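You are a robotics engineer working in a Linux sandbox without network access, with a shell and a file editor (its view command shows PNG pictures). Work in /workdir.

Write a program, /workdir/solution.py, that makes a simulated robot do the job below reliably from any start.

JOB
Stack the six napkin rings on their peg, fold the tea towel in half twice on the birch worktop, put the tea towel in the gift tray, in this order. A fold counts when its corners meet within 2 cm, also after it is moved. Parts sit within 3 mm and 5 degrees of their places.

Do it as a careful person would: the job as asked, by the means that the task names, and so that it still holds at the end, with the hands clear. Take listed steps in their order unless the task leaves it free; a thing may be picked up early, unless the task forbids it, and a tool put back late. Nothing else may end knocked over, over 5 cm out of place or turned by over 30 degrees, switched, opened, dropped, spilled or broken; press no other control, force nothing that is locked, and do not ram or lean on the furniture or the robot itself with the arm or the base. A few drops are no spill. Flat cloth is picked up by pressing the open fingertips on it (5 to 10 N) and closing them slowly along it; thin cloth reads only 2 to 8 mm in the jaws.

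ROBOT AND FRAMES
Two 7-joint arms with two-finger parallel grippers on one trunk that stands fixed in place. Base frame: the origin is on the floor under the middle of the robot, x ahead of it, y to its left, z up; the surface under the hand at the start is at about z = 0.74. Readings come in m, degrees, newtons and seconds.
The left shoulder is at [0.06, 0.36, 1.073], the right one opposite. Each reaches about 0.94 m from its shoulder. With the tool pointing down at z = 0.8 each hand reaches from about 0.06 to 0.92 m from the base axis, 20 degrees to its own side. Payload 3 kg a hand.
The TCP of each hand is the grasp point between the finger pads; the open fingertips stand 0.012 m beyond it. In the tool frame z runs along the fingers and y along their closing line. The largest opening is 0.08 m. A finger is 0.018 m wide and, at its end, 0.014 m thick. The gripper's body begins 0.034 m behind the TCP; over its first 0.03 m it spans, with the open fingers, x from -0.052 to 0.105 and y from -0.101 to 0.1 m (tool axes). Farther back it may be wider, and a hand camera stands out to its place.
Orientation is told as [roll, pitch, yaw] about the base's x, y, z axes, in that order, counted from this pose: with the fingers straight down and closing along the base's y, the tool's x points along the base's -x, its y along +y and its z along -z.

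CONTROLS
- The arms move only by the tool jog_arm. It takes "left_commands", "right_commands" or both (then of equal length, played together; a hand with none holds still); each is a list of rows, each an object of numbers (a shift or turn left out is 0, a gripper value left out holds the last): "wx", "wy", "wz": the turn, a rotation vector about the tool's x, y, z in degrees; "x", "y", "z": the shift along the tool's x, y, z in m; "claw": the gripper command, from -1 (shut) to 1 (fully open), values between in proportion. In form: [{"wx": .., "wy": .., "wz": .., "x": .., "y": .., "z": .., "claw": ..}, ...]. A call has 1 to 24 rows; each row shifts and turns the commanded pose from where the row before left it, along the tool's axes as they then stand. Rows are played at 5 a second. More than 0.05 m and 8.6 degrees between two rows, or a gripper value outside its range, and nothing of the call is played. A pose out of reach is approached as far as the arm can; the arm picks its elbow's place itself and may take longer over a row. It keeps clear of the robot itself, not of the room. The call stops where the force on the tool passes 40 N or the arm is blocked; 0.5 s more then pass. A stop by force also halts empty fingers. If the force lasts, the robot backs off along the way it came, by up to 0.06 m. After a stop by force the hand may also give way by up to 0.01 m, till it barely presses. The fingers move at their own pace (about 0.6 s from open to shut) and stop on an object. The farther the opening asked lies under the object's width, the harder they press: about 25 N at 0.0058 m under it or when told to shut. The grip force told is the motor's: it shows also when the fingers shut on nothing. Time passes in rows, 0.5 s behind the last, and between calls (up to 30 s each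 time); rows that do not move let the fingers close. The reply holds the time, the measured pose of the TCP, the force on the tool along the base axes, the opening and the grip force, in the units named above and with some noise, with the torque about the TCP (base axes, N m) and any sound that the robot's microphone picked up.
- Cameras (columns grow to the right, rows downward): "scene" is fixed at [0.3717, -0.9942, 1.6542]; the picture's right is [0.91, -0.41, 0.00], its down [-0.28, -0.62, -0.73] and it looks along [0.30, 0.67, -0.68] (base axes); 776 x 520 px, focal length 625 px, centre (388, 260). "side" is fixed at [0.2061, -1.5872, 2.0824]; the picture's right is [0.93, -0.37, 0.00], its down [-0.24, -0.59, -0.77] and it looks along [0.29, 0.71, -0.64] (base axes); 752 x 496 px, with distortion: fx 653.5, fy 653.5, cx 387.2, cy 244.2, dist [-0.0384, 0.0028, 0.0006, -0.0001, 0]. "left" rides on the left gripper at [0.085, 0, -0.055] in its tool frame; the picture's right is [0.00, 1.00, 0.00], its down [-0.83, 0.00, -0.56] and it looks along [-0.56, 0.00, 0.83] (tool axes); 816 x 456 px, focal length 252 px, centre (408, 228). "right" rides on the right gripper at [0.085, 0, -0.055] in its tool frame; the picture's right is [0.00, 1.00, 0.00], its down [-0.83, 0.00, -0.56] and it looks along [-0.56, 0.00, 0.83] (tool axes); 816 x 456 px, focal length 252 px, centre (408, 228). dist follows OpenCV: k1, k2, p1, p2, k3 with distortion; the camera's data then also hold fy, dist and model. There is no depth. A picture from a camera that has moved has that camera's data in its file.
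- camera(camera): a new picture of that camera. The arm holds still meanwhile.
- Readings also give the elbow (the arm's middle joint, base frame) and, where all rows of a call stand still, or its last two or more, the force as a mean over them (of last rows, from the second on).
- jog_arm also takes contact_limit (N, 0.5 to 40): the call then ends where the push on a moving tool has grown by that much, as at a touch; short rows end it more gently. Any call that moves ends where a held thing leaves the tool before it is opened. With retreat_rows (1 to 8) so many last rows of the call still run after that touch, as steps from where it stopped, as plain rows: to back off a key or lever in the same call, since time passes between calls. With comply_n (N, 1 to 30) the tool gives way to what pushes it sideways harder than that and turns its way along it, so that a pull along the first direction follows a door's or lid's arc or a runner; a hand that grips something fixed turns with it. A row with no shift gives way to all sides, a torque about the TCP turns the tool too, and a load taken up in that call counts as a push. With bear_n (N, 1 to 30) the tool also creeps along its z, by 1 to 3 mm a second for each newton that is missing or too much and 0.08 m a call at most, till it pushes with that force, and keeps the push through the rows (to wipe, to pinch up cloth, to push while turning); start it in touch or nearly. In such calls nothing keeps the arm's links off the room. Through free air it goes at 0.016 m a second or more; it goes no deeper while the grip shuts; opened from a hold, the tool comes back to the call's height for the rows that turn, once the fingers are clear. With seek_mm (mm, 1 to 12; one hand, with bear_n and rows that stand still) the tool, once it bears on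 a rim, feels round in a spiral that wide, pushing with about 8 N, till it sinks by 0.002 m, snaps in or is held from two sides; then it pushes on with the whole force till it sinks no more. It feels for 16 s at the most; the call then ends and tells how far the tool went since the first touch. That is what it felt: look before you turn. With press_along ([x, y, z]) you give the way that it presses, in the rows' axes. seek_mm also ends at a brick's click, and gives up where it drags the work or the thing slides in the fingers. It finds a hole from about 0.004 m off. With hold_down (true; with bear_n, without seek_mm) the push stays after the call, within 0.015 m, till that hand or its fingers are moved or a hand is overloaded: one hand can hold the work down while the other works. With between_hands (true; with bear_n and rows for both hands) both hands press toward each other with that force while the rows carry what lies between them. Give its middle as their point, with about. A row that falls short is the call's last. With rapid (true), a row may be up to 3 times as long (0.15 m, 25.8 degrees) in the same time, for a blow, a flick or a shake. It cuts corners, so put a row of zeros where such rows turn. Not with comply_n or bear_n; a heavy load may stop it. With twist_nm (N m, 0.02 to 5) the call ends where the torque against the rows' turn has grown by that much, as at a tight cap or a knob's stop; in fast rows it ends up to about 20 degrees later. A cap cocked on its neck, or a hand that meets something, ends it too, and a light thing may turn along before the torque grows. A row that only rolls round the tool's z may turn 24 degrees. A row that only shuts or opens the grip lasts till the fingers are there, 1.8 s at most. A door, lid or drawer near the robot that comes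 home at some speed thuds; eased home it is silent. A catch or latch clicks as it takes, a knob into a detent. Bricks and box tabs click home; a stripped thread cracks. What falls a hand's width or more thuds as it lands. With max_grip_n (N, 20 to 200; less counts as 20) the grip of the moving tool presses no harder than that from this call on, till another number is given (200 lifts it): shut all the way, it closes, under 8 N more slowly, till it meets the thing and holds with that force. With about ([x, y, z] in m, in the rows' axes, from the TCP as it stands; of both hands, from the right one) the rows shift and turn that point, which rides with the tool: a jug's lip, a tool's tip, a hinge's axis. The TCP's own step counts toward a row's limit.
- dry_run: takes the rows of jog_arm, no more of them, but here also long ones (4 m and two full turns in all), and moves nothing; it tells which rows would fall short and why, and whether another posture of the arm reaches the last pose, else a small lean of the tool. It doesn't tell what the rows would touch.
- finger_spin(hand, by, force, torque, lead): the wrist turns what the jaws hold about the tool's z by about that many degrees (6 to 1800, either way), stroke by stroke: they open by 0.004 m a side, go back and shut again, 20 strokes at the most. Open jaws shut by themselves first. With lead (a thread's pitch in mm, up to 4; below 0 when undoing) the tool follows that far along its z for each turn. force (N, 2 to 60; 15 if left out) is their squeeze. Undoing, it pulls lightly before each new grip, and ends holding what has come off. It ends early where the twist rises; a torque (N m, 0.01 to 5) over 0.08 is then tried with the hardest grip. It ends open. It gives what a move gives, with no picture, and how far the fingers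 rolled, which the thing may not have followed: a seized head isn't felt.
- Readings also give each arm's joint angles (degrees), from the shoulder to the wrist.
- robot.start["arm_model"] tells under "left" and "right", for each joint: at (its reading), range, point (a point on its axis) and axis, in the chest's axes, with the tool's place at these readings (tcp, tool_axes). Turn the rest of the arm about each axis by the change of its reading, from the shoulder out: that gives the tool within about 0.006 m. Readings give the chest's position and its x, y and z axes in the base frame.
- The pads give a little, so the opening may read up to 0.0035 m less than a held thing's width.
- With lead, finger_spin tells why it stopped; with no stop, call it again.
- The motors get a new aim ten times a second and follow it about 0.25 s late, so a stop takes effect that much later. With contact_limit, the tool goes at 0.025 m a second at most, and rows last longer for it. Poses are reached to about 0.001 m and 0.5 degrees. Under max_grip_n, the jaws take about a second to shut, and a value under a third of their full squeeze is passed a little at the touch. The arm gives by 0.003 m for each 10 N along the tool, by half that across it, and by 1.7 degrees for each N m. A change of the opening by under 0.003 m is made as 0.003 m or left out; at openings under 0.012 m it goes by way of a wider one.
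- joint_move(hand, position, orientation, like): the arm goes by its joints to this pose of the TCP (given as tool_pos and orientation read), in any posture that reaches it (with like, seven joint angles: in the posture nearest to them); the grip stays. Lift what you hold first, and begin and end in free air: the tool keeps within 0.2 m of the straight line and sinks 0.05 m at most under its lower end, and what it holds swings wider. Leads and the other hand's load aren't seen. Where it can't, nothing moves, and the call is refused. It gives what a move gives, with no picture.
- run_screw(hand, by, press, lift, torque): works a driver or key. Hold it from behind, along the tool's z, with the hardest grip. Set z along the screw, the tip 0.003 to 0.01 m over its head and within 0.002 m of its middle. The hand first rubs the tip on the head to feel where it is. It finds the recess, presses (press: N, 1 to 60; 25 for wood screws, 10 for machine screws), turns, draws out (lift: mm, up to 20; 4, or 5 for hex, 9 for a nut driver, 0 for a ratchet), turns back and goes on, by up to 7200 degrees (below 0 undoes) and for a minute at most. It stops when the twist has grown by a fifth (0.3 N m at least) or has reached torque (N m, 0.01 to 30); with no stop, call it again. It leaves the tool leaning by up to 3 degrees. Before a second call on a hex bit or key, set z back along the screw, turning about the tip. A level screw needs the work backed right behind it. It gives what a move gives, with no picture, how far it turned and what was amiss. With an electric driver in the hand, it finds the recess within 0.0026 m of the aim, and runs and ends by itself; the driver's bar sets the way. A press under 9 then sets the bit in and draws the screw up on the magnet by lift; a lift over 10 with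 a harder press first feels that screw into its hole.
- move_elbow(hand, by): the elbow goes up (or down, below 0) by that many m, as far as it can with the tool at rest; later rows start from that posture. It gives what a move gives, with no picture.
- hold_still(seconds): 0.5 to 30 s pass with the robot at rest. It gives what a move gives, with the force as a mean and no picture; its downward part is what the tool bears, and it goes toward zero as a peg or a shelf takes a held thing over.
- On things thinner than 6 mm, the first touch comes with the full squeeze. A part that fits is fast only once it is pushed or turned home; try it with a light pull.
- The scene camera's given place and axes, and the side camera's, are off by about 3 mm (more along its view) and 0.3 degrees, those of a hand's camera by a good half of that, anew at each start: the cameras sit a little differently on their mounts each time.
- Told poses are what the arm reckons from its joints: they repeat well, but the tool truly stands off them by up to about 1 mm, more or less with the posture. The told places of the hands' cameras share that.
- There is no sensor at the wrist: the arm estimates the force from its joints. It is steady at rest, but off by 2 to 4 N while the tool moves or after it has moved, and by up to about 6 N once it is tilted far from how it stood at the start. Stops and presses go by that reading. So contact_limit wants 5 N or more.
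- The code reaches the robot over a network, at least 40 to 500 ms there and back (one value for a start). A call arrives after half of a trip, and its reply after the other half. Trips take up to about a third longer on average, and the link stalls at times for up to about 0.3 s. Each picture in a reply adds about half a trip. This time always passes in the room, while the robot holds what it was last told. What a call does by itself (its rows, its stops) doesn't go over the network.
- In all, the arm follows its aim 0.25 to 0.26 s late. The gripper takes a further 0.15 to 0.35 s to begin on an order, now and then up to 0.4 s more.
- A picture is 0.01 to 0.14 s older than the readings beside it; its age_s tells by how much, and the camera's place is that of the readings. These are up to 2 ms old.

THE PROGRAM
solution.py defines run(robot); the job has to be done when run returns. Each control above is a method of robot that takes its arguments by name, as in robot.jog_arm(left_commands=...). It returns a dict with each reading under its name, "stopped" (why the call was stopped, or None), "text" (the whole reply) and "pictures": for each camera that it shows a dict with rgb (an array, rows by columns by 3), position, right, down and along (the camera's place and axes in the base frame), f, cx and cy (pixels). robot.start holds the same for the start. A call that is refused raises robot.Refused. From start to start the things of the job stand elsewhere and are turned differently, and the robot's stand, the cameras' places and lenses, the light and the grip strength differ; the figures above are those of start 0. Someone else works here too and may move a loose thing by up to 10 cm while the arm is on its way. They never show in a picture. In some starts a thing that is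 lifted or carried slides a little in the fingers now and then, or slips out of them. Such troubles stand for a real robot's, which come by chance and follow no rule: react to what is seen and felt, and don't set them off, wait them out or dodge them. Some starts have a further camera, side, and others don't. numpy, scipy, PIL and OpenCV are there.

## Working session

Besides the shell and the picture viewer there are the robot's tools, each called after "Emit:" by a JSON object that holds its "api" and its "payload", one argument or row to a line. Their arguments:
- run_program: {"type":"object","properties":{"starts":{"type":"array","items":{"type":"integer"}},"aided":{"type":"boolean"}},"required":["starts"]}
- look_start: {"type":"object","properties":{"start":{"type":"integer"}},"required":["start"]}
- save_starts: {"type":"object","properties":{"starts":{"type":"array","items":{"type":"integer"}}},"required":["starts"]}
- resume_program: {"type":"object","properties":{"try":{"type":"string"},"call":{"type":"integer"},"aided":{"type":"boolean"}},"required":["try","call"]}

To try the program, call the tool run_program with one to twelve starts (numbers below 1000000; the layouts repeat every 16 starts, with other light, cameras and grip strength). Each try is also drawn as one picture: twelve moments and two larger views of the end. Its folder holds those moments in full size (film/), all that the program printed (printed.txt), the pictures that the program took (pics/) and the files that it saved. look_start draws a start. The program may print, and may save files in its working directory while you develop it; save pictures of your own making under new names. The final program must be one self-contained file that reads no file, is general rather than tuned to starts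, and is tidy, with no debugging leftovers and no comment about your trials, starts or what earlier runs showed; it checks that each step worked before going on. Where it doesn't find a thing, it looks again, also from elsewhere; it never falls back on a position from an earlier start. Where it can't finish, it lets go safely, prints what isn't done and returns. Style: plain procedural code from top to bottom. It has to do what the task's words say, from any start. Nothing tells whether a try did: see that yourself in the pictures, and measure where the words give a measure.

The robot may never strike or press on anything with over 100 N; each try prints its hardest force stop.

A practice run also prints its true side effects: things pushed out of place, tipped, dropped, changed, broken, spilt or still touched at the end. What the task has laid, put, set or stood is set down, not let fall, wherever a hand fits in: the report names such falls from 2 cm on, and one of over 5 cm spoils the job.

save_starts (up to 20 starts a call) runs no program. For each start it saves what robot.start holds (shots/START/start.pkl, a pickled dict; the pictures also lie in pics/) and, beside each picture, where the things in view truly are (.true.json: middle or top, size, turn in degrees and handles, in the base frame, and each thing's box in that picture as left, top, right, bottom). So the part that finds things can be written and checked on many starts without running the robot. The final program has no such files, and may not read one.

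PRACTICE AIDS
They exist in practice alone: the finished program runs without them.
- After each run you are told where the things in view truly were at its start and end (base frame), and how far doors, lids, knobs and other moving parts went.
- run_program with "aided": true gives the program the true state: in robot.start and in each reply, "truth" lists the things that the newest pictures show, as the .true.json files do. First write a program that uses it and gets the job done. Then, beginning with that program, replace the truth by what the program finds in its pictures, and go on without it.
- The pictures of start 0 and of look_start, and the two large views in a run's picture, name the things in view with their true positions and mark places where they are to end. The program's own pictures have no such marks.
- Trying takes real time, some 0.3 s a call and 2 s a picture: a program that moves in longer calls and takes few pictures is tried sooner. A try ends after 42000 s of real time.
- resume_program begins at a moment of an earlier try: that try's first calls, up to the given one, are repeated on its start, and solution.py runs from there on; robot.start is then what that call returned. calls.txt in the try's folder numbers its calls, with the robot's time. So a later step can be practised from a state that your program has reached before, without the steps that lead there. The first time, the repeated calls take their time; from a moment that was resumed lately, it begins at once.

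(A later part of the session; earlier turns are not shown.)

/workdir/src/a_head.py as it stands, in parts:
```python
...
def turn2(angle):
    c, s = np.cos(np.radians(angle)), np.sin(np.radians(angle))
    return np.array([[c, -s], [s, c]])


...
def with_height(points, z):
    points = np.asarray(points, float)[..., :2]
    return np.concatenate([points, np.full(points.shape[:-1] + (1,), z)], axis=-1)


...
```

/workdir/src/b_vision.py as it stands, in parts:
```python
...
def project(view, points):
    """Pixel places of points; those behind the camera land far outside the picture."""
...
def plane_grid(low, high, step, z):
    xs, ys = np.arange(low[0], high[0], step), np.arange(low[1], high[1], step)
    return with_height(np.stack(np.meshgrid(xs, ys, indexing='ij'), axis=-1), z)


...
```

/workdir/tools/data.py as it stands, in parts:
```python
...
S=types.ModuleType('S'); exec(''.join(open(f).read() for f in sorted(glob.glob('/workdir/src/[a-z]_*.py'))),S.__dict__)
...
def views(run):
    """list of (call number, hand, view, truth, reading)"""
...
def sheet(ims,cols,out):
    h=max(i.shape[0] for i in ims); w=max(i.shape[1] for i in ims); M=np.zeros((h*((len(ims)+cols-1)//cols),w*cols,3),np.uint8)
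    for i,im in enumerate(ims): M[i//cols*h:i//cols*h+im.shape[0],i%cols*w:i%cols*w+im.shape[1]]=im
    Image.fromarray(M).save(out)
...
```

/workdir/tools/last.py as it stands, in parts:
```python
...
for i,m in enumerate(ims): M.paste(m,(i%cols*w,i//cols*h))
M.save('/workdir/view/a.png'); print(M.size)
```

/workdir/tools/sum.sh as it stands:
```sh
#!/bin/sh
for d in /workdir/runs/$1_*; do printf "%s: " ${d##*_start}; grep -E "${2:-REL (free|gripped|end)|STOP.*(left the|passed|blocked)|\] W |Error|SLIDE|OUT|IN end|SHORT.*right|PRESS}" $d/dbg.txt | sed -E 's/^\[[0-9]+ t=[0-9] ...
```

Emit:
{"api": "run_program", "payload": {
  "starts": [1456,1457,1458,1461,1463,1464,1465,1466,1467,1468,1469,1471],
  "aided": true
}}

```text
start 1456: the program ran to its end; ended at 443 s after 238 calls; force stops 0; side effects: none; picture: runs/053_start1456/film.png
truly, at the start (base frame, m): napkin ring middle [0.39, 0.337, 0.757], turned 148.0 degrees; napkin ring middle [0.395, 0.437, 0.754], turned 158.0 degrees; napkin ring middle [0.504, 0.313, 0.758], turned -130.0 degrees; napkin ring middle [0.493, 0.432, 0.758], turned 113.0 degrees; napkin ring middle [0.608, 0.269, 0.757], turned 7.0 degrees; napkin ring middle [0.564, 0.432, 0.758], turned -92.0 degrees; tea towel middle [0.677, 0.07, 0.741], its own corners [[0.897, 0.261, 0.741], [0.569, 0.334, 0.75], [0.465, -0.113, 0.741], [0.792, -0.187, 0.741]], 100% lying open; birch worktop top [0.748, -0.01, 0.74], turned -90.0 degrees; gift tray top [0.568, -0.409, 0.744], turned -91.0 degrees; wooden peg middle [0.67, 0.355, 0.818], turned -90.0 degrees; ring board middle [0.553, 0.355, 0.744], turned -90.0 degrees
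truly, at the end (base frame, m): napkin ring middle [0.67, 0.355, 0.846], turned 150.0 degrees; napkin ring middle [0.668, 0.355, 0.864], turned -123.0 degrees; napkin ring middle [0.669, 0.355, 0.792], turned -130.0 degrees; napkin ring middle [0.67, 0.355, 0.828], turned 42.0 degrees; napkin ring middle [0.669, 0.355, 0.81], turned -22.0 degrees; napkin ring middle [0.669, 0.355, 0.774], turned -142.0 degrees; tea towel middle [0.573, -0.405, 0.751], its own corners [[0.499, -0.292, 0.745], [0.498, -0.311, 0.75], [0.487, -0.307, 0.748], [0.487, -0.304, 0.746]], 25% lying open; birch worktop top [0.748, -0.01, 0.74], turned -90.0 degrees; gift tray top [0.568, -0.409, 0.744], turned -91.0 degrees; wooden peg middle [0.669, 0.354, 0.818], turned -90.0 degrees; ring board middle [0.553, 0.355, 0.744], turned -90.0 degrees; gift tray middle [0.568, -0.409, 0.752], turned -91.0 degrees
truly, parts that move: pink box inner wall turns from 90 (shut) to 0 (open) degrees: 0 at the start, 0 to 0 on the way, 0 at the end; pink box right front ear turns from 90 (shut) to 0 (open) degrees: -0 at the start, -0 to -0 on the way, -0 at the end
Done: the rings are on the peg and the folded towel lies in the tray.

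start 1457: the program ran to its end; ended at 435 s after 250 calls; force stops 0; side effects: none; picture: runs/053_start1457/film.png
truly, at the start (base frame, m): napkin ring middle [0.289, 0.271, 0.757], turned -130.0 degrees; napkin ring middle [0.307, 0.39, 0.755], turned 133.0 degrees; napkin ring middle [0.438, 0.257, 0.758], turned 174.0 degrees; napkin ring middle [0.404, 0.347, 0.758], turned -60.0 degrees; napkin ring middle [0.511, 0.219, 0.756], turned -48.0 degrees; napkin ring middle [0.57, 0.392, 0.756], turned 92.0 degrees; tea towel middle [0.688, 0.034, 0.742], its own corners [[0.859, 0.268, 0.741], [0.526, 0.261, 0.768], [0.522, -0.19, 0.741], [0.851, -0.191, 0.757]], 100% lying open; birch worktop top [0.648, -0.06, 0.74], turned -90.0 degrees; gift tray top [0.48, -0.49, 0.744], turned -101.0 degrees; wooden peg middle [0.57, 0.305, 0.818], turned -90.0 degrees; ring board middle [0.453, 0.305, 0.744], turned -90.0 degrees; card leaflet middle [0.942, -0.06, 0.873], turned -90.0 degrees
truly, at the end (base frame, m): napkin ring middle [0.568, 0.307, 0.864], turned -134.0 degrees; napkin ring middle [0.567, 0.306, 0.846], turned -164.0 degrees; napkin ring middle [0.567, 0.305, 0.81], turned 173.0 degrees; napkin ring middle [0.567, 0.305, 0.828], turned -104.0 degrees; napkin ring middle [0.568, 0.306, 0.792], turned 25.0 degrees; napkin ring middle [0.568, 0.304, 0.774], turned -168.0 degrees; tea towel middle [0.471, -0.49, 0.75], its own corners [[0.426, -0.363, 0.745], [0.427, -0.37, 0.75], [0.415, -0.368, 0.748], [0.414, -0.367, 0.746]], 26% lying open; birch worktop top [0.648, -0.06, 0.74], turned -90.0 degrees; gift tray top [0.48, -0.49, 0.744], turned -101.0 degrees; wooden peg middle [0.568, 0.305, 0.818], turned -90.0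 degrees; ring board middle [0.453, 0.305, 0.744], turned -90.0 degrees; gift tray middle [0.48, -0.49, 0.752], turned -101.0 degrees
truly, parts that move: pink box inner wall turns from 90 (shut) to 0 (open) degrees: 0 at the start, 0 to 0 on the way, 0 at the end; pink box right front ear turns from 90 (shut) to 0 (open) degrees: -0 at the start, -0 to -0 on the way, -0 at the end; pink box wall top turns from 90 (shut) to 0 (open) degrees: -0 at the start, -0 to -0 on the way, -0 at the end
Done: the rings are on the peg and the folded towel lies in the tray.

start 1458: the program ran to its end; ended at 412 s after 236 calls; force stops 0; side effects: none; picture: runs/053_start1458/film.png
truly, at the start (base frame, m): napkin ring middle [0.29, 0.265, 0.757], turned 12.0 degrees; napkin ring middle [0.484, 0.213, 0.756], turned -96.0 degrees; napkin ring middle [0.41, 0.219, 0.757], turned 134.0 degrees; napkin ring middle [0.358, 0.365, 0.758], turned -51.0 degrees; napkin ring middle [0.546, 0.211, 0.755], turned 87.0 degrees; napkin ring middle [0.484, 0.363, 0.758], turned -107.0 degrees; tea towel middle [0.603, 0.044, 0.742], its own corners [[0.751, 0.294, 0.741], [0.417, 0.26, 0.75], [0.458, -0.196, 0.741], [0.793, -0.165, 0.741]], 100% lying open; birch worktop top [0.648, -0.06, 0.74], turned -90.0 degrees; gift tray top [0.512, -0.494, 0.744], turned -91.0 degrees; wooden peg middle [0.57, 0.303, 0.819], turned -90.0 degrees; ring board middle [0.453, 0.305, 0.744], turned -90.0 degrees
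truly, at the end (base frame, m): napkin ring middle [0.568, 0.304, 0.864], turned 10.0 degrees; napkin ring middle [0.568, 0.304, 0.828], turned -97.0 degrees; napkin ring middle [0.568, 0.305, 0.792], turned -162.0 degrees; napkin ring middle [0.569, 0.304, 0.846], turned -110.0 degrees; napkin ring middle [0.568, 0.304, 0.81], turned 85.0 degrees; napkin ring middle [0.569, 0.303, 0.774], turned -113.0 degrees; tea towel middle [0.506, -0.496, 0.75], its own corners [[0.429, -0.382, 0.745], [0.424, -0.4, 0.75], [0.418, -0.397, 0.748], [0.42, -0.389, 0.747]], 26% lying open; birch worktop top [0.648, -0.06, 0.74], turned -90.0 degrees; gift tray top [0.512, -0.494, 0.744], turned -91.0 degrees; wooden peg middle [0.569, 0.304, 0.818], turned -90.0 degrees; ring board middle [0.453, 0.305, 0.744], turned -90.0 degrees; gift tray middle [0.512, -0.494, 0.752], turned -91.0 degrees
truly, parts that move: pink box inner wall turns from 90 (shut) to 0 (open) degrees: 0 at the start, 0 to 0 on the way, 0 at the end; pink box wall top turns from 90 (shut) to 0 (open) degrees: -0 at the start, -0 to -0 on the way, -0 at the end; pink box right front ear turns from 90 (shut) to 0 (open) degrees: -0 at the start, -0 to -0 on the way, -0 at the end
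Done: the rings are on the peg and the folded towel lies in the tray.

start 1461: the program ran to its end; ended at 409 s after 227 calls; force stops 0; side effects: none; picture: runs/053_start1461/film.png
truly, at the start (base frame, m): napkin ring middle [0.326, 0.313, 0.758], turned 90.0 degrees; napkin ring middle [0.313, 0.424, 0.758], turned 114.0 degrees; napkin ring middle [0.404, 0.313, 0.758], turned -130.0 degrees; napkin ring middle [0.56, 0.266, 0.757], turned 59.0 degrees; napkin ring middle [0.474, 0.351, 0.758], turned -86.0 degrees; napkin ring middle [0.511, 0.448, 0.754], turned 43.0 degrees; tea towel middle [0.587, 0.049, 0.741], its own corners [[0.771, 0.275, 0.741], [0.434, 0.289, 0.754], [0.41, -0.168, 0.741], [0.745, -0.185, 0.741]], 100% lying open; birch worktop top [0.648, -0.01, 0.74], turned -90.0 degrees; gift tray top [0.46, -0.387, 0.744], turned -91.0 degrees; wooden peg middle [0.57, 0.355, 0.818], turned -90.0 degrees; ring board middle [0.453, 0.355, 0.744], turned -90.0 degrees; card leaflet middle [0.942, -0.01, 0.873], turned -90.0 degrees
truly, at the end (base frame, m): napkin ring middle [0.569, 0.355, 0.846], turned 79.0 degrees; napkin ring middle [0.57, 0.356, 0.864], turned 144.0 degrees; napkin ring middle [0.569, 0.355, 0.828], turned 180.0 degrees; napkin ring middle [0.57, 0.354, 0.792], turned 113.0 degrees; napkin ring middle [0.57, 0.355, 0.774], turned -95.0 degrees; napkin ring middle [0.57, 0.354, 0.81], turned -27.0 degrees; tea towel middle [0.453, -0.387, 0.749], its own corners [[0.37, -0.28, 0.745], [0.371, -0.286, 0.75], [0.363, -0.286, 0.748], [0.362, -0.288, 0.746]], 26% lying open; birch worktop top [0.648, -0.01, 0.74], turned -90.0 degrees; gift tray top [0.46, -0.387, 0.744], turned -91.0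 degrees; wooden peg middle [0.57, 0.355, 0.818], turned -90.0 degrees; gift tray middle [0.46, -0.387, 0.752], turned -91.0 degrees; ring board middle [0.453, 0.355, 0.744], turned -90.0 degrees
truly, parts that move: pink box inner wall turns from 90 (shut) to 0 (open) degrees: 0 at the start, 0 to 0 on the way, 0 at the end; pink box right front ear turns from 90 (shut) to 0 (open) degrees: -0 at the start, -0 to -0 on the way, -0 at the end; pink box wall top turns from 90 (shut) to 0 (open) degrees: -0 at the start, -0 to -0 on the way, -0 at the end
Done: the rings are on the peg and the folded towel lies in the tray.

start 1463: the program ran to its end; ended at 457 s after 254 calls; force stops 0; side effects: none; picture: runs/053_start1463/film.png
truly, at the start (base frame, m): napkin ring middle [0.359, 0.253, 0.758], turned -152.0 degrees; napkin ring middle [0.354, 0.367, 0.758], turned 29.0 degrees; napkin ring middle [0.454, 0.263, 0.758], turned -130.0 degrees; napkin ring middle [0.455, 0.347, 0.758], turned -61.0 degrees; napkin ring middle [0.579, 0.217, 0.757], turned -15.0 degrees; napkin ring middle [0.598, 0.391, 0.756], turned -46.0 degrees; tea towel middle [0.646, 0.064, 0.742], its own corners [[0.816, 0.3, 0.741], [0.48, 0.297, 0.75], [0.481, -0.163, 0.741], [0.817, -0.161, 0.741]], 100% lying open; birch worktop top [0.698, -0.06, 0.74], turned -90.0 degrees; gift tray top [0.504, -0.473, 0.744], turned -101.0 degrees; wooden peg middle [0.614, 0.282, 0.82], turned -97.0 degrees; ring board middle [0.503, 0.305, 0.744], turned -90.0 degrees
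truly, at the end (base frame, m): napkin ring middle [0.613, 0.282, 0.846], turned -75.0 degrees; napkin ring middle [0.614, 0.282, 0.864], turned -7.0 degrees; napkin ring middle [0.613, 0.282, 0.792], turned -127.0 degrees; napkin ring middle [0.613, 0.282, 0.81], turned -100.0 degrees; napkin ring middle [0.613, 0.282, 0.828], turned 19.0 degrees; napkin ring middle [0.613, 0.282, 0.774], turned 51.0 degrees; tea towel middle [0.506, -0.459, 0.752], its own corners [[0.456, -0.341, 0.745], [0.449, -0.359, 0.75], [0.448, -0.345, 0.748], [0.446, -0.339, 0.746]], 24% lying open; birch worktop top [0.698, -0.06, 0.74], turned -90.0 degrees; gift tray top [0.504, -0.473, 0.744], turned -101.0 degrees; wooden peg middle [0.614, 0.282, 0.818], turned -97.0 degrees; ring board middle [0.503, 0.305, 0.744], turned -90.0 degrees; gift tray middle [0.504, -0.473, 0.752], turned -101.0 degrees
truly, parts that move: pink box inner wall turns from 90 (shut) to 0 (open) degrees: 0 at the start, 0 to 0 on the way, 0 at the end; pink box wall top turns from 90 (shut) to 0 (open) degrees: -0 at the start, -0 to -0 on the way, -0 at the end; pink box front wall turns from 90 (shut) to 0 (open) degrees: -0 at the start, -0 to -0 on the way, -0 at the end
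Done: the rings are on the peg and the folded towel lies in the tray.

start 1464: the program ran to its end; ended at 497 s after 236 calls; force stops 0; side effects: none; picture: runs/053_start1464/film.png
truly, at the start (base frame, m): napkin ring middle [0.307, 0.413, 0.758], turned -69.0 degrees; napkin ring middle [0.29, 0.497, 0.757], turned -50.0 degrees; napkin ring middle [0.415, 0.412, 0.758], turned 127.0 degrees; napkin ring middle [0.397, 0.544, 0.755], turned -93.0 degrees; napkin ring middle [0.509, 0.37, 0.758], turned 179.0 degrees; napkin ring middle [0.482, 0.497, 0.758], turned 80.0 degrees; tea towel middle [0.604, 0.188, 0.741], its own corners [[0.824, 0.379, 0.741], [0.497, 0.452, 0.75], [0.391, 0.006, 0.741], [0.719, -0.07, 0.741]], 100% lying open; birch worktop top [0.648, 0.09, 0.74], turned -90.0 degrees; gift tray top [0.483, -0.333, 0.744], turned -81.0 degrees; wooden peg middle [0.554, 0.445, 0.819], turned -94.0 degrees; ring board middle [0.453, 0.455, 0.744], turned -90.0 degrees; card leaflet middle [0.942, 0.09, 0.873], turned -90.0 degrees
truly, at the end (base frame, m): napkin ring middle [0.554, 0.445, 0.846], turned -43.0 degrees; napkin ring middle [0.554, 0.446, 0.864], turned -39.0 degrees; napkin ring middle [0.555, 0.446, 0.792], turned 63.0 degrees; napkin ring middle [0.554, 0.446, 0.81], turned -174.0 degrees; napkin ring middle [0.553, 0.445, 0.828], turned 147.0 degrees; napkin ring middle [0.554, 0.446, 0.774], turned 88.0 degrees; tea towel middle [0.482, -0.335, 0.749], its own corners [[0.39, -0.236, 0.745], [0.389, -0.24, 0.75], [0.381, -0.243, 0.748], [0.38, -0.246, 0.746]], 26% lying open; birch worktop top [0.648, 0.09, 0.74], turned -90.0 degrees; gift tray top [0.483, -0.333, 0.744], turned -81.0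 degrees; wooden peg middle [0.554, 0.446, 0.818], turned -93.0 degrees; gift tray middle [0.483, -0.333, 0.752], turned -81.0 degrees; ring board middle [0.453, 0.455, 0.744], turned -90.0 degrees
truly, parts that move: pink box inner wall turns from 90 (shut) to 0 (open) degrees: 0 at the start, 0 to 0 on the way, 0 at the end; pink box wall top turns from 90 (shut) to 0 (open) degrees: -0 at the start, -0 to -0 on the way, -0 at the end; pink box right front ear turns from 90 (shut) to 0 (open) degrees: -0 at the start, -0 to -0 on the way, -0 at the end
Done: the rings are on the peg and the folded towel lies in the tray.

start 1465: the program ran to its end; ended at 467 s after 261 calls; force stops 0; side effects: none; picture: runs/053_start1465/film.png
truly, at the start (base frame, m): napkin ring middle [0.656, 0.45, 0.754], turned -15.0 degrees; napkin ring middle [0.384, 0.433, 0.754], turned -39.0 degrees; napkin ring middle [0.414, 0.361, 0.758], turned -98.0 degrees; napkin ring middle [0.541, 0.346, 0.758], turned 7.0 degrees; napkin ring middle [0.407, 0.272, 0.756], turned 164.0 degrees; napkin ring middle [0.508, 0.265, 0.756], turned 85.0 degrees; tea towel middle [0.65, 0.077, 0.741], its own corners [[0.841, 0.295, 0.741], [0.506, 0.323, 0.75], [0.465, -0.134, 0.741], [0.8, -0.163, 0.741]], 100% lying open; birch worktop top [0.748, -0.01, 0.74], turned -90.0 degrees; gift tray top [0.538, -0.429, 0.744], turned -99.0 degrees; ring board middle [0.553, 0.355, 0.744], turned -90.0 degrees; wooden peg middle [0.67, 0.355, 0.818], turned -90.0 degrees
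truly, at the end (base frame, m): napkin ring middle [0.669, 0.356, 0.774], turned 93.0 degrees; napkin ring middle [0.668, 0.356, 0.864], turned 15.0 degrees; napkin ring middle [0.668, 0.356, 0.828], turned -167.0 degrees; napkin ring middle [0.669, 0.357, 0.792], turned 33.0 degrees; napkin ring middle [0.67, 0.355, 0.846], turned -96.0 degrees; napkin ring middle [0.669, 0.357, 0.81], turned 61.0 degrees; tea towel middle [0.527, -0.439, 0.752], its own corners [[0.485, -0.315, 0.745], [0.483, -0.319, 0.749], [0.471, -0.323, 0.748], [0.47, -0.326, 0.747]], 24% lying open; birch worktop top [0.748, -0.01, 0.74], turned -90.0 degrees; gift tray top [0.538, -0.428, 0.744], turned -99.0 degrees; wooden peg middle [0.669, 0.356, 0.818], turned -90.0 degrees; ring board middle [0.553, 0.355, 0.744], turned -90.0 degrees; gift tray middle [0.538, -0.428, 0.752], turned -99.0 degrees
truly, parts that move: pink box inner wall turns from 90 (shut) to 0 (open) degrees: 0 at the start, 0 to 0 on the way, 0 at the end; pink box right front ear turns from 90 (shut) to 0 (open) degrees: -0 at the start, -0 to -0 on the way, -0 at the end; pink box wall top turns from 90 (shut) to 0 (open) degrees: -0 at the start, -0 to -0 on the way, -0 at the end
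Done: the rings are on the peg and the folded towel lies in the tray.

start 1466: the program ran to its end; ended at 385 s after 229 calls; force stops 0; side effects: none; picture: runs/053_start1466/film.png
truly, at the start (base frame, m): napkin ring middle [0.302, 0.423, 0.758], turned 164.0 degrees; napkin ring middle [0.28, 0.53, 0.754], turned 173.0 degrees; napkin ring middle [0.397, 0.393, 0.758], turned -40.0 degrees; napkin ring middle [0.404, 0.497, 0.758], turned -60.0 degrees; napkin ring middle [0.469, 0.359, 0.754], turned -175.0 degrees; napkin ring middle [0.483, 0.531, 0.758], turned 170.0 degrees; tea towel middle [0.664, 0.173, 0.741], its own corners [[0.82, 0.418, 0.741], [0.485, 0.395, 0.752], [0.512, -0.063, 0.741], [0.845, -0.042, 0.747]], 100% lying open; birch worktop top [0.648, 0.09, 0.74], turned -90.0 degrees; gift tray top [0.5, -0.345, 0.744], turned -96.0 degrees; wooden peg middle [0.57, 0.455, 0.818], turned -90.0 degrees; ring board middle [0.453, 0.455, 0.744], turned -90.0 degrees
truly, at the end (base frame, m): napkin ring middle [0.57, 0.456, 0.846], turned 144.0 degrees; napkin ring middle [0.569, 0.456, 0.864], turned -177.0 degrees; napkin ring middle [0.569, 0.455, 0.828], turned -110.0 degrees; napkin ring middle [0.569, 0.455, 0.81], turned -52.0 degrees; napkin ring middle [0.569, 0.455, 0.792], turned -172.0 degrees; napkin ring middle [0.57, 0.455, 0.774], turned 169.0 degrees; tea towel middle [0.497, -0.349, 0.75], its own corners [[0.42, -0.239, 0.745], [0.421, -0.243, 0.75], [0.414, -0.241, 0.748], [0.41, -0.249, 0.746]], 26% lying open; birch worktop top [0.648, 0.09, 0.74], turned -90.0 degrees; gift tray top [0.5, -0.345, 0.744], turned -96.0 degrees; wooden peg middle [0.57, 0.455, 0.818], turned -90.0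 degrees; gift tray middle [0.5, -0.345, 0.752], turned -96.0 degrees; ring board middle [0.453, 0.455, 0.744], turned -90.0 degrees
truly, parts that move: pink box inner wall turns from 90 (shut) to 0 (open) degrees: 0 at the start, 0 to 0 on the way, 0 at the end; pink box right front ear turns from 90 (shut) to 0 (open) degrees: -0 at the start, -0 to -0 on the way, -0 at the end; pink box wall top turns from 90 (shut) to 0 (open) degrees: -0 at the start, -0 to -0 on the way, -0 at the end
Done: the rings are on the peg and the folded towel lies in the tray.

start 1467: the program ran to its end; ended at 473 s after 235 calls; force stops 0; side effects: none; picture: runs/053_start1467/film.png
truly, at the start (base frame, m): napkin ring middle [0.39, 0.25, 0.757], turned -177.0 degrees; napkin ring middle [0.388, 0.387, 0.754], turned 5.0 degrees; napkin ring middle [0.503, 0.22, 0.757], turned -115.0 degrees; napkin ring middle [0.451, 0.359, 0.758], turned 85.0 degrees; napkin ring middle [0.596, 0.217, 0.757], turned 147.0 degrees; napkin ring middle [0.617, 0.394, 0.755], turned -157.0 degrees; tea towel middle [0.705, 0.051, 0.742], its own corners [[0.899, 0.268, 0.741], [0.565, 0.299, 0.75], [0.517, -0.157, 0.741], [0.851, -0.191, 0.741]], 100% lying open; birch worktop top [0.748, -0.06, 0.74], turned -90.0 degrees; gift tray top [0.559, -0.47, 0.744], turned -84.0 degrees; wooden peg middle [0.664, 0.285, 0.82], turned -91.0 degrees; ring board middle [0.553, 0.305, 0.744], turned -90.0 degrees
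truly, at the end (base frame, m): napkin ring middle [0.664, 0.287, 0.846], turned -178.0 degrees; napkin ring middle [0.663, 0.286, 0.864], turned 63.0 degrees; napkin ring middle [0.662, 0.288, 0.792], turned -13.0 degrees; napkin ring middle [0.664, 0.288, 0.828], turned 48.0 degrees; napkin ring middle [0.663, 0.288, 0.81], turned 146.0 degrees; napkin ring middle [0.664, 0.287, 0.774], turned 123.0 degrees; tea towel middle [0.552, -0.469, 0.749], its own corners [[0.46, -0.363, 0.745], [0.46, -0.383, 0.75], [0.451, -0.387, 0.748], [0.452, -0.372, 0.747]], 27% lying open; birch worktop top [0.748, -0.06, 0.74], turned -90.0 degrees; gift tray top [0.559, -0.47, 0.744], turned -84.0 degrees; wooden peg middle [0.663, 0.287, 0.818], turned -90.0 degrees; ring board middle [0.553, 0.305, 0.744], turned -90.0 degrees; gift tray middle [0.559, -0.47, 0.752], turned -84.0 degrees
truly, parts that move: pink box inner wall turns from 90 (shut) to 0 (open) degrees: 0 at the start, 0 to 0 on the way, 0 at the end; pink box right front ear turns from 90 (shut) to 0 (open) degrees: -0 at the start, -0 to -0 on the way, -0 at the end; pink box wall top turns from 90 (shut) to 0 (open) degrees: -0 at the start, -0 to -0 on the way, -0 at the end
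Done: the rings are on the peg and the folded towel lies in the tray.

start 1468: the program ran to its end; ended at 445 s after 239 calls; force stops 0; side effects: none; picture: runs/053_start1468/film.png
truly, at the start (base frame, m): napkin ring middle [0.355, 0.416, 0.758], turned -118.0 degrees; napkin ring middle [0.354, 0.53, 0.756], turned -72.0 degrees; napkin ring middle [0.454, 0.413, 0.758], turned -130.0 degrees; napkin ring middle [0.43, 0.545, 0.755], turned -129.0 degrees; napkin ring middle [0.532, 0.413, 0.758], turned 10.0 degrees; napkin ring middle [0.563, 0.548, 0.755], turned 91.0 degrees; tea towel middle [0.687, 0.198, 0.741], its own corners [[0.912, 0.383, 0.741], [0.585, 0.464, 0.75], [0.469, 0.022, 0.741], [0.795, -0.063, 0.741]], 100% lying open; birch worktop top [0.698, 0.09, 0.74], turned -90.0 degrees; gift tray top [0.518, -0.337, 0.744], turned -98.0 degrees; ring board middle [0.503, 0.455, 0.744], turned -90.0 degrees; wooden peg middle [0.647, 0.46, 0.819], turned -117.0 degrees; card leaflet middle [0.992, 0.09, 0.873], turned -90.0 degrees; gift tray middle [0.518, -0.337, 0.752], turned -98.0 degrees
truly, at the end (base frame, m): napkin ring middle [0.647, 0.46, 0.846], turned -178.0 degrees; napkin ring middle [0.647, 0.459, 0.864], turned -13.0 degrees; napkin ring middle [0.646, 0.459, 0.81], turned 170.0 degrees; napkin ring middle [0.646, 0.459, 0.828], turned -52.0 degrees; napkin ring middle [0.647, 0.459, 0.792], turned -17.0 degrees; napkin ring middle [0.646, 0.46, 0.774], turned 179.0 degrees; tea towel middle [0.517, -0.341, 0.749], its own corners [[0.463, -0.216, 0.745], [0.469, -0.23, 0.75], [0.454, -0.219, 0.748], [0.453, -0.219, 0.747]], 26% lying open; birch worktop top [0.698, 0.09, 0.74], turned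 -90.0 degrees; gift tray top [0.518, -0.336, 0.744], turned -98.0 degrees; wooden peg middle [0.646, 0.46, 0.818], turned -117.0 degrees; gift tray middle [0.518, -0.336, 0.752], turned -98.0 degrees; ring board middle [0.503, 0.455, 0.744], turned -90.0 degrees
truly, parts that move: pink box inner wall turns from 90 (shut) to 0 (open) degrees: 0 at the start, 0 to 0 on the way, 0 at the end
Done: the rings are on the peg and the folded towel lies in the tray.

start 1469: the program ran to its end; ended at 466 s after 238 calls; force stops 0; side effects: none; picture: runs/053_start1469/film.png
truly, at the start (base frame, m): napkin ring middle [0.426, 0.313, 0.758], turned 90.0 degrees; napkin ring middle [0.426, 0.397, 0.758], turned 160.0 degrees; napkin ring middle [0.516, 0.284, 0.759], turned -46.0 degrees; napkin ring middle [0.499, 0.43, 0.758], turned 19.0 degrees; napkin ring middle [0.611, 0.267, 0.756], turned -160.0 degrees; napkin ring middle [0.582, 0.397, 0.758], turned 80.0 degrees; tea towel middle [0.646, 0.073, 0.741], its own corners [[0.867, 0.263, 0.741], [0.539, 0.338, 0.75], [0.433, -0.109, 0.741], [0.761, -0.186, 0.741]], 100% lying open; birch worktop top [0.748, -0.01, 0.74], turned -90.0 degrees; gift tray top [0.535, -0.429, 0.744], turned -84.0 degrees; wooden peg middle [0.67, 0.355, 0.818], turned -90.0 degrees; ring board middle [0.553, 0.355, 0.744], turned -90.0 degrees; gift tray middle [0.535, -0.429, 0.752], turned -84.0 degrees
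truly, at the end (base frame, m): napkin ring middle [0.669, 0.356, 0.864], turned 70.0 degrees; napkin ring middle [0.668, 0.357, 0.846], turned 110.0 degrees; napkin ring middle [0.668, 0.357, 0.828], turned -135.0 degrees; napkin ring middle [0.669, 0.355, 0.81], turned -25.0 degrees; napkin ring middle [0.668, 0.356, 0.792], turned 151.0 degrees; napkin ring middle [0.668, 0.356, 0.774], turned 91.0 degrees; tea towel middle [0.524, -0.431, 0.75], its own corners [[0.431, -0.334, 0.745], [0.43, -0.344, 0.75], [0.423, -0.339, 0.748], [0.422, -0.345, 0.746]], 26% lying open; birch worktop top [0.748, -0.01, 0.74], turned -90.0 degrees; gift tray top [0.535, -0.429, 0.744], turned -84.0 degrees; wooden peg middle [0.669, 0.356, 0.818], turned -90.0 degrees; ring board middle [0.553, 0.355, 0.744], turned -90.0 degrees; gift tray middle [0.535, -0.429, 0.752], turned -84.0 degrees
truly, parts that move: pink box inner wall turns from 90 (shut) to 0 (open) degrees: 0 at the start, 0 to 0 on the way, 0 at the end; pink box right front ear turns from 90 (shut) to 0 (open) degrees: -0 at the start, -0 to -0 on the way, -0 at the end; pink box wall top turns from 90 (shut) to 0 (open) degrees: -0 at the start, -0 to -0 on the way, -0 at the end
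Done: the rings are on the peg and the folded towel lies in the tray.

start 1471: the program ran to its end; ended at 424 s after 239 calls; force stops 0; side effects: none; picture: runs/053_start1471/film.png
truly, at the start (base frame, m): napkin ring middle [0.326, 0.229, 0.754], turned 1.0 degrees; napkin ring middle [0.408, 0.23, 0.758], turned -162.0 degrees; napkin ring middle [0.493, 0.27, 0.759], turned 40.0 degrees; napkin ring middle [0.428, 0.371, 0.758], turned 22.0 degrees; napkin ring middle [0.595, 0.214, 0.756], turned -114.0 degrees; napkin ring middle [0.524, 0.398, 0.755], turned 9.0 degrees; tea towel middle [0.635, 0.043, 0.742], its own corners [[0.834, 0.255, 0.741], [0.501, 0.295, 0.75], [0.442, -0.161, 0.741], [0.776, -0.202, 0.741]], 100% lying open; birch worktop top [0.698, -0.06, 0.74], turned -90.0 degrees; gift tray top [0.481, -0.414, 0.744], turned -92.0 degrees; wooden peg middle [0.615, 0.294, 0.819], turned -90.0 degrees; ring board middle [0.503, 0.305, 0.744], turned -90.0 degrees; gift tray middle [0.481, -0.414, 0.752], turned -92.0 degrees
truly, at the end (base frame, m): napkin ring middle [0.616, 0.294, 0.864], turned 0.0 degrees; napkin ring middle [0.616, 0.295, 0.846], turned -164.0 degrees; napkin ring middle [0.616, 0.295, 0.792], turned 87.0 degrees; napkin ring middle [0.616, 0.295, 0.828], turned -41.0 degrees; napkin ring middle [0.616, 0.295, 0.81], turned -114.0 degrees; napkin ring middle [0.617, 0.295, 0.774], turned -61.0 degrees; tea towel middle [0.473, -0.421, 0.749], its own corners [[0.402, -0.309, 0.745], [0.402, -0.312, 0.75], [0.394, -0.309, 0.748], [0.392, -0.313, 0.746]], 26% lying open; birch worktop top [0.698, -0.06, 0.74], turned -90.0 degrees; gift tray top [0.481, -0.413, 0.744], turned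 -92.0 degrees; wooden peg middle [0.616, 0.295, 0.818], turned -90.0 degrees; gift tray middle [0.481, -0.413, 0.752], turned -92.0 degrees; ring board middle [0.503, 0.305, 0.744], turned -90.0 degrees
Done: the rings are on the peg and the folded towel lies in the tray.
```

```bash
cd /workdir && tools/sum.sh 053; grep -c "picked None" runs/053_*/dbg.txt | tr '\n' ' '
```

```text
1456: free [-7 -4 5 5] [3 1 0 -4] max 14|SLIDE [-52 -140] 0 0.0|gripped [-6 -5 5 6] [5 -4 1 -2] max 14|SHORT {'right': [-0.0 0.0 -0.011 -0.1 0.1 -0.002]} {|W 8.4|OUT [102 120]|end [-6 -5 6 6] [12 -7 -4 -1] max 20|IN end y [116 97 101 104] z [5 10 8 6]|
1457: free [-5 -6 3 6] [1 3 -1 -3] max 14|SLIDE [-99 -234] -16 0.0|gripped [-4 -7 4 7] [2 -1 0 -1] max 14|W 7.0|OUT [96 133]|SLIDE [-3 13] -7 -0.0|SHORT {'right': [-0.001 0.001 -0.003 -0.055 0.107 0.|end [-5 -7 5 6] [5 -2 -2 -1] max 14|IN end y [114 108 107 108] z [5 10 8 6]|
1458: free [-5 -5 4 5] [-2 2 3 -3] max 11|SLIDE [-117 -231] -7 0.0|STOP the held thing left the tool; the commanded pos|gripped [-6 -2 3 4] [4 -9 1 5] max 16|SHORT {'right': [-0.0 0.001 -0.002 0.001 0.295 -0.20|W 4.8|OUT [96 124]|end [-6 -1 5 3] [10 -8 -5 3] max 19|IN end y [111 92 95 103] z [5 10 8 7]|
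1461: free [-3 -5 4 5] [-1 3 0 -3] max 12|SLIDE [-173 -123] -5 0.0|STOP the held thing left the tool; the commanded pos|gripped [-3 -7 4 6] [2 -1 0 -1] max 13|SHORT {'right': [-0.001 0.001 -0.011 0.3 0.003 0.2]}|W 5.7|OUT [99 126]|end [-3 -5 3 4] [5 -1 -1 -3] max 11|IN end y [105 99 99 97] z [5 10 8 6]|
1463: STOP the held thing left the tool; the commanded pos|free [-5 -6 4 6] [10 -5 -9 5] max 21|SLIDE [-78 -192] -17 0.0|gripped [-6 -3 4 5] [13 -15 -6 8] max 29|SHORT {'right': [-0.001 0.001 -0.003 -0.3 0.117 0.08|W 5.8|OUT [103 125]|end [-5 -2 2 5] [6 -13 1 6] max 21|IN end y [120 101 115 120] z [5 10 8 6]|
1464: free [-6 -4 6 6] [1 3 1 -4] max 13|SLIDE [-198 -72] 4 0.0|STOP the held thing left the tool; the commanded pos|gripped [-6 -6 5 7] [2 -2 2 -2] max 13|SHORT {'right': [-0.001 0.0 -0.003 -0.0 -0.083 -0.11|W 5.6|OUT [98 128]|end [-6 -4 4 6] [4 1 -1 -4] max 14|IN end y [110 107 105 102] z [5 10 8 6]|
1465: free [-4 -5 5 6] [-1 2 1 -3] max 12|SLIDE [-55 -162] -11 0.0|gripped [-5 -7 5 6] [0 0 2 -2] max 13|SHORT {'right': [0.0 0.0 -0.009 0.101 0.45 -0.371]} |W 8.3|OUT [106 139]|SLIDE [-7 26] -3 -0.0|SHORT {'right': [-0.0 -0.0 -0.012 -0.2 -0.102 -1.095|PRESS failed [array([ 0.5447 -0.4551  0.7706 -5.4   |SLIDE [-7 31] -6 -0.0|SHORT {'right': [-0.001 -0.001 -0.005 0.1 0.077 -0.5|end [-7 -5 6 6] [7 3 -3 -6] max 19|IN end y [103 99 93 90] z [5 9 8 7]|
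1466: free [-5 -5 4 7] [-1 6 3 -8] max 18|SLIDE [-103 -78] -9 0.0|gripped [-5 -6 4 7] [1 1 3 -5] max 15|SHORT {'right': [0.001 0.001 0.009 0.0 -0.298 0.031]|SHORT {'right': [-0.002 0.0 -0.01 -0.1 -0.209 -0.079|PRESS failed [array([ 0.4928 -0.4368  0.7666 -5.9999|W 5.9|OUT [99 125]|end [-3 -5 2 6] [4 0 2 -7] max 14|IN end y [97 93 94 86] z [5 10 8 6]|
1467: free [-5 -5 4 5] [2 1 -3 1] max 10|SLIDE [-101 -197] 1 0.0|STOP the held thing left the tool; the commanded pos|gripped [-6 -4 6 4] [7 -8 -6 6] max 17|W 6.8|OUT [99 128]|end [-6 -4 6 3] [13 -7 -10 5] max 26|IN end y [117 97 94 109] z [5 10 8 7]|
1468: free [-4 -6 4 5] [-1 1 0 -1] max 12|SLIDE [-72 -78] -11 0.0|gripped [-3 -8 4 6] [1 -3 2 1] max 15|W 7.2|OUT [101 126]|end [-3 -10 6 7] [5 -8 1 1] max 20|IN end y [111 98 107 107] z [5 10 8 7]|
1469: free [-3 -6 4 6] [-2 3 3 -5] max 15|SLIDE [-137 -170] 2 0.0|gripped [-4 -6 4 6] [0 -2 4 -2] max 12|W 7.2|OUT [104 127]|end [-5 -3 3 5] [6 -4 2 -4] max 14|IN end y [105 96 101 95] z [5 10 8 6]|
1471: free [-6 -5 5 7] [-4 3 3 -2] max 13|SLIDE [-145 -145] -7 0.0|STOP the held thing left the tool; the commanded pos|gripped [-4 -6 4 7] [-2 -3 4 0] max 14|W 6.8|OUT [97 128]|end [-4 -5 4 5] [2 -1 2 -2] max 11|IN end y [101 98 101 97] z [5 10 8 6]|
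runs/053_start1456/dbg.txt:0 runs/053_start1457/dbg.txt:0 runs/053_start1458/dbg.txt:0 runs/053_start1461/dbg.txt:0 runs/053_start1463/dbg.txt:0 runs/053_start1464/dbg.txt:0 runs/053_start1465/dbg.txt:0 runs/053_start1466/dbg.txt:0 runs/053_start1467/dbg.txt:0 runs/053_start1468/dbg.txt:0 runs/053_start1469/dbg.txt:0 runs/053_start1471/dbg.txt:0 
```

```bash
cd /workdir && for s in 1463 1467 1466 1457; do echo == $s; grep -E "PAIR|pinch2|\] see \[336, 230|\] see \[168|REL (free|in|smoothed)|IN (in|smoothed)" runs/053_start$s/dbg.txt | sed -E 's/ true .*//; s/,//g; s/ tray.*//' | cut -c1-170; done; grep -h -E "REL (in|smoothed)|IN (in|smoothed)" runs/052_start1440/dbg.txt | sed -E 's/,//g; s/ tray.*//'; tail -3 runs/053_start1467/calls.txt | cut -c1-150
```

```text
== 1463
[194 t=324] PAIR c0-c3 [2 1] c1-c2 [2 -1]
[198 t=329] see [336 230] [535 4] yaw -1.0 miss 3 [[355 -106] [700 -111] [706 114] [369 122]]
[206 t=352] pinch2 across [138 -124 -128 140] along [24 21 20 21] z [3 3 1 1] w [7.0 6.6]
[214 t=371] REL free long [-5 -6 4 6] side [10 -5 -9 5] max 21 top 31
[218 t=376] see [168 230] [635 5] yaw 5.9 miss 5 [[568 -126] [730 -96] [709 124] [538 111]]
[247 t=441] REL in long [-5 -2 3 5] side [15 -19 -5 9] max 35 top 49
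[247 t=441] IN in y [61 27 41 55] z [5 10 8 7]
[249 t=450] REL smoothed long [-5 -2 2 5] side [6 -13 1 6] max 21 top 42
[249 t=450] IN smoothed y [120 101 116 120] z [5 10 8 6]
== 1467
[175 t=326] PAIR c0-c3 [2 2] c1-c2 [2 -1]
[179 t=331] see [336 230] [539 13] yaw -1.2 miss 2 [[362 -97] [703 -104] [711 124] [374 130]]
[187 t=358] pinch2 across [137 -125 -131 139] along [23 19 20 22] z [3 3 1 1] w [6.8 6.5]
[195 t=377] REL free long [-5 -5 4 5] side [2 1 -3 1] max 10 top 26
[199 t=385] see [168 230] [636 15] yaw 4.0 miss 4 [[557 -108] [728 -91] [714 137] [545 123]]
[228 t=457] REL in long [-7 -3 6 3] side [13 -9 -9 5] max 27 top 54
[228 t=457] IN in y [60 37 37 52] z [5 10 8 7]
[230 t=466] REL smoothed long [-6 -4 6 3] side [13 -7 -10 5] max 26 top 31
[230 t=466] IN smoothed y [117 97 94 109] z [5 10 8 7]
== 1466
[168 t=261] PAIR c0-c3 [1 1] c1-c2 [3 -1]
[172 t=267] see [336 230] [535 23] yaw -1.2 miss 3 [[355 -86] [699 -93] [707 134] [368 141]]
[180 t=287] pinch2 across [136 -127 -131 137] along [25 19 20 23] z [3 3 1 1] w [6.8 3.7]
[188 t=308] REL free long [-5 -5 4 7] side [-1 6 3 -8] max 18 top 27
[192 t=314] see [168 230] [633 20] yaw 3.3 miss 2 [[555 -98] [720 -84] [712 141] [542 128]]
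[222 t=374] REL in long [-3 -5 3 5] side [5 -1 1 -6] max 14 top 58
[222 t=374] IN in y [34 28 31 23] z [5 10 8 6]
[224 t=380] REL smoothed long [-3 -5 2 6] side [5 0 2 -7] max 15 top 34
[224 t=380] IN smoothed y [97 92 94 85] z [5 10 8 6]
== 1457
[177 t=289] PAIR c0-c3 [1 1] c1-c2 [2 -1]
[181 t=295] see [336 230] [533 25] yaw -1.9 miss 4 [[358 -84] [702 -86] [708 136] [369 142]]
[189 t=316] pinch2 across [136 -127 -131 138] along [23 19 19 22] z [3 3 1 1] w [7.3 6.9]
[197 t=338] REL free long [-5 -6 3 6] side [1 3 -1 -3] max 14 top 27
[201 t=344] see [168 230] [633 30] yaw 5.3 miss 4 [[557 -93] [729 -73] [706 150] [538 129]]
[231 t=407] REL in long [-6 -6 6 5] side [11 -5 -5 -1] max 19 top 49
[231 t=407] IN in y [51 36 36 40] z [5 10 8 7]
[233 t=413] REL smoothed long [-4 -7 4 7] side [5 -1 -2 -2] max 14 top 40
[233 t=413] IN smoothed y [93 87 86 86] z [5 10 8 6]
[221 t=370] REL in long [-5 -7 6 6] side [8 -11 -1 4] max 21 top 54
[221 t=370] IN in y [61 42 53 58] z [5 10 8 7]
[223 t=383] REL smoothed long [-6 -6 7 6] side [3 -7 2 2] max 16 top 43
[223 t=383] IN smoothed y [120 110 120 120] z [5 10 8 6]
233 470.2 s camera
234 472.2 s jog_arm
235 472.5 s camera
```

```bash
cd /workdir && cat > /tmp/e.py <<'EOF'
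exec(open('tools/data.py').read())
ims=[]
for run in sorted(glob.glob('runs/053_*')):
    run=run.split('/')[1]; vs=views(run)
    k=[i for i,v in enumerate(vs) if v[1]=='right'][-2]
    n,h,w,t,last=vs[k]
    T=[x for x in t if x['name']=='gift tray'][0]; c=np.array(T.get('top',T.get('centre')))[:2]; F=S.turn2(T['yaw']+90)
    g=S.plane_grid((-.16,-.14),(.16,.14),.001,.75); P=S.with_height(c+g[...,:2]@F.T,.75)
    px=S.project(w,P).astype(np.float32); im=cv2.remap(w['rgb'],px[...,0],px[...,1],cv2.INTER_CUBIC)
    im=cv2.resize(im,None,fx=1.4,fy=1.4); cv2.putText(im,run[-4:],(4,14),0,.5,(0,0,255),1); ims.append(im)
sheet(ims,4,'view/a.png')
EOF
python3 /tmp/e.py
```

```text
(no output)
```

View /workdir/view/a.png

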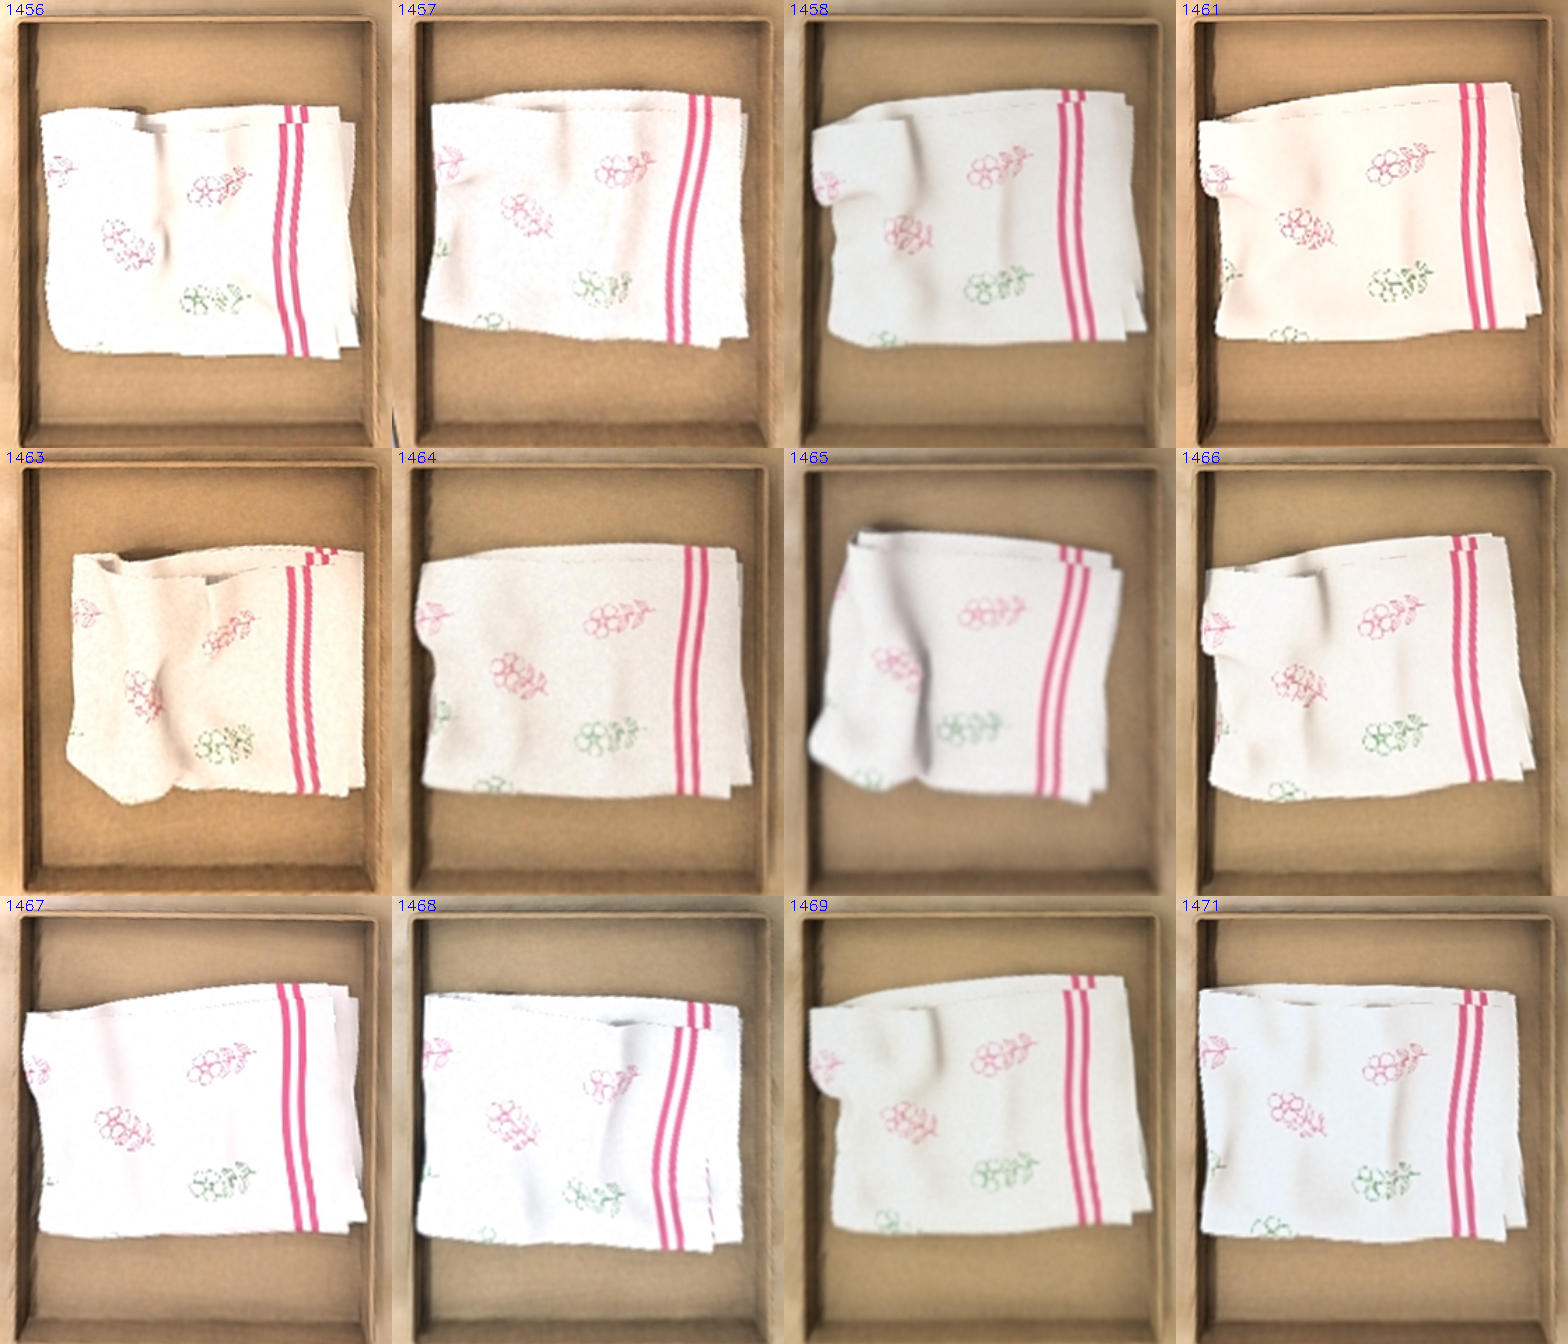

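```bash
cd /workdir && cat exp/r0.py | head -40; for s in 1456 1458 1463 1465 1467 1468; do echo $s $(grep -E "OUT" runs/053_start$s/dbg.txt | head -1 | cut -c1-14) $(tail -1 runs/053_start$s/calls.txt); done; tail -12 runs/053_start1467/calls.txt; ls exp
```

```text
def new_cell(robot, wall=.58, near=.3):
    return {'robot': robot, 'now': robot.start, 'mount': {'left': [], 'right': []}, 'wall': wall, 'near edge': near,
            'board': rectangle_corners(np.array([.5, .45]), 0, BOARD_SIZE), 'tray': None, 'peg': (np.array([.6, .35, BOARD_TOP]), UP), 'stacked': 6, 'rings': []}
def resumed(f, **k):
    global _run
    def g(robot):
        try: f(new_cell(robot, **k))
        except GiveUp as e: say('GiveUp:', e)
    _run = g
1456 [236 t=440] OU 238 442.5 s camera
1458 [234 t=410] OU 236 412.2 s camera
1463 [252 t=454] OU 254 456.7 s camera
1465 [236 t=434] OU 261 466.6 s camera
1467 [233 t=470] OU 235 472.5 s camera
1468 [237 t=443] OU 239 444.6 s camera
224 451.9 s jog_arm
225 453.1 s jog_arm
226 455.3 s jog_arm
227 457.3 s jog_arm
228 457.7 s camera
229 465.5 s jog_arm
230 465.9 s camera
231 468.0 s jog_arm
232 469.7 s jog_arm
233 470.2 s camera
234 472.2 s jog_arm
235 472.5 s camera
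a0.py
base.py
c0.py
e1.py
e10.py
e11.py
e12.py
e13.py
e2.py
e3.py
e4.py
e5.py
e6.py
e7.py
e8.py
e9.py
h.py
k.py
k2.py
m0.py
p0.py
p1.py
r0.py
x1.py
x2.py
x3.py
x4.py
x5.py
x6.py
x7.py
x8.py
x9.py
y0.py
```

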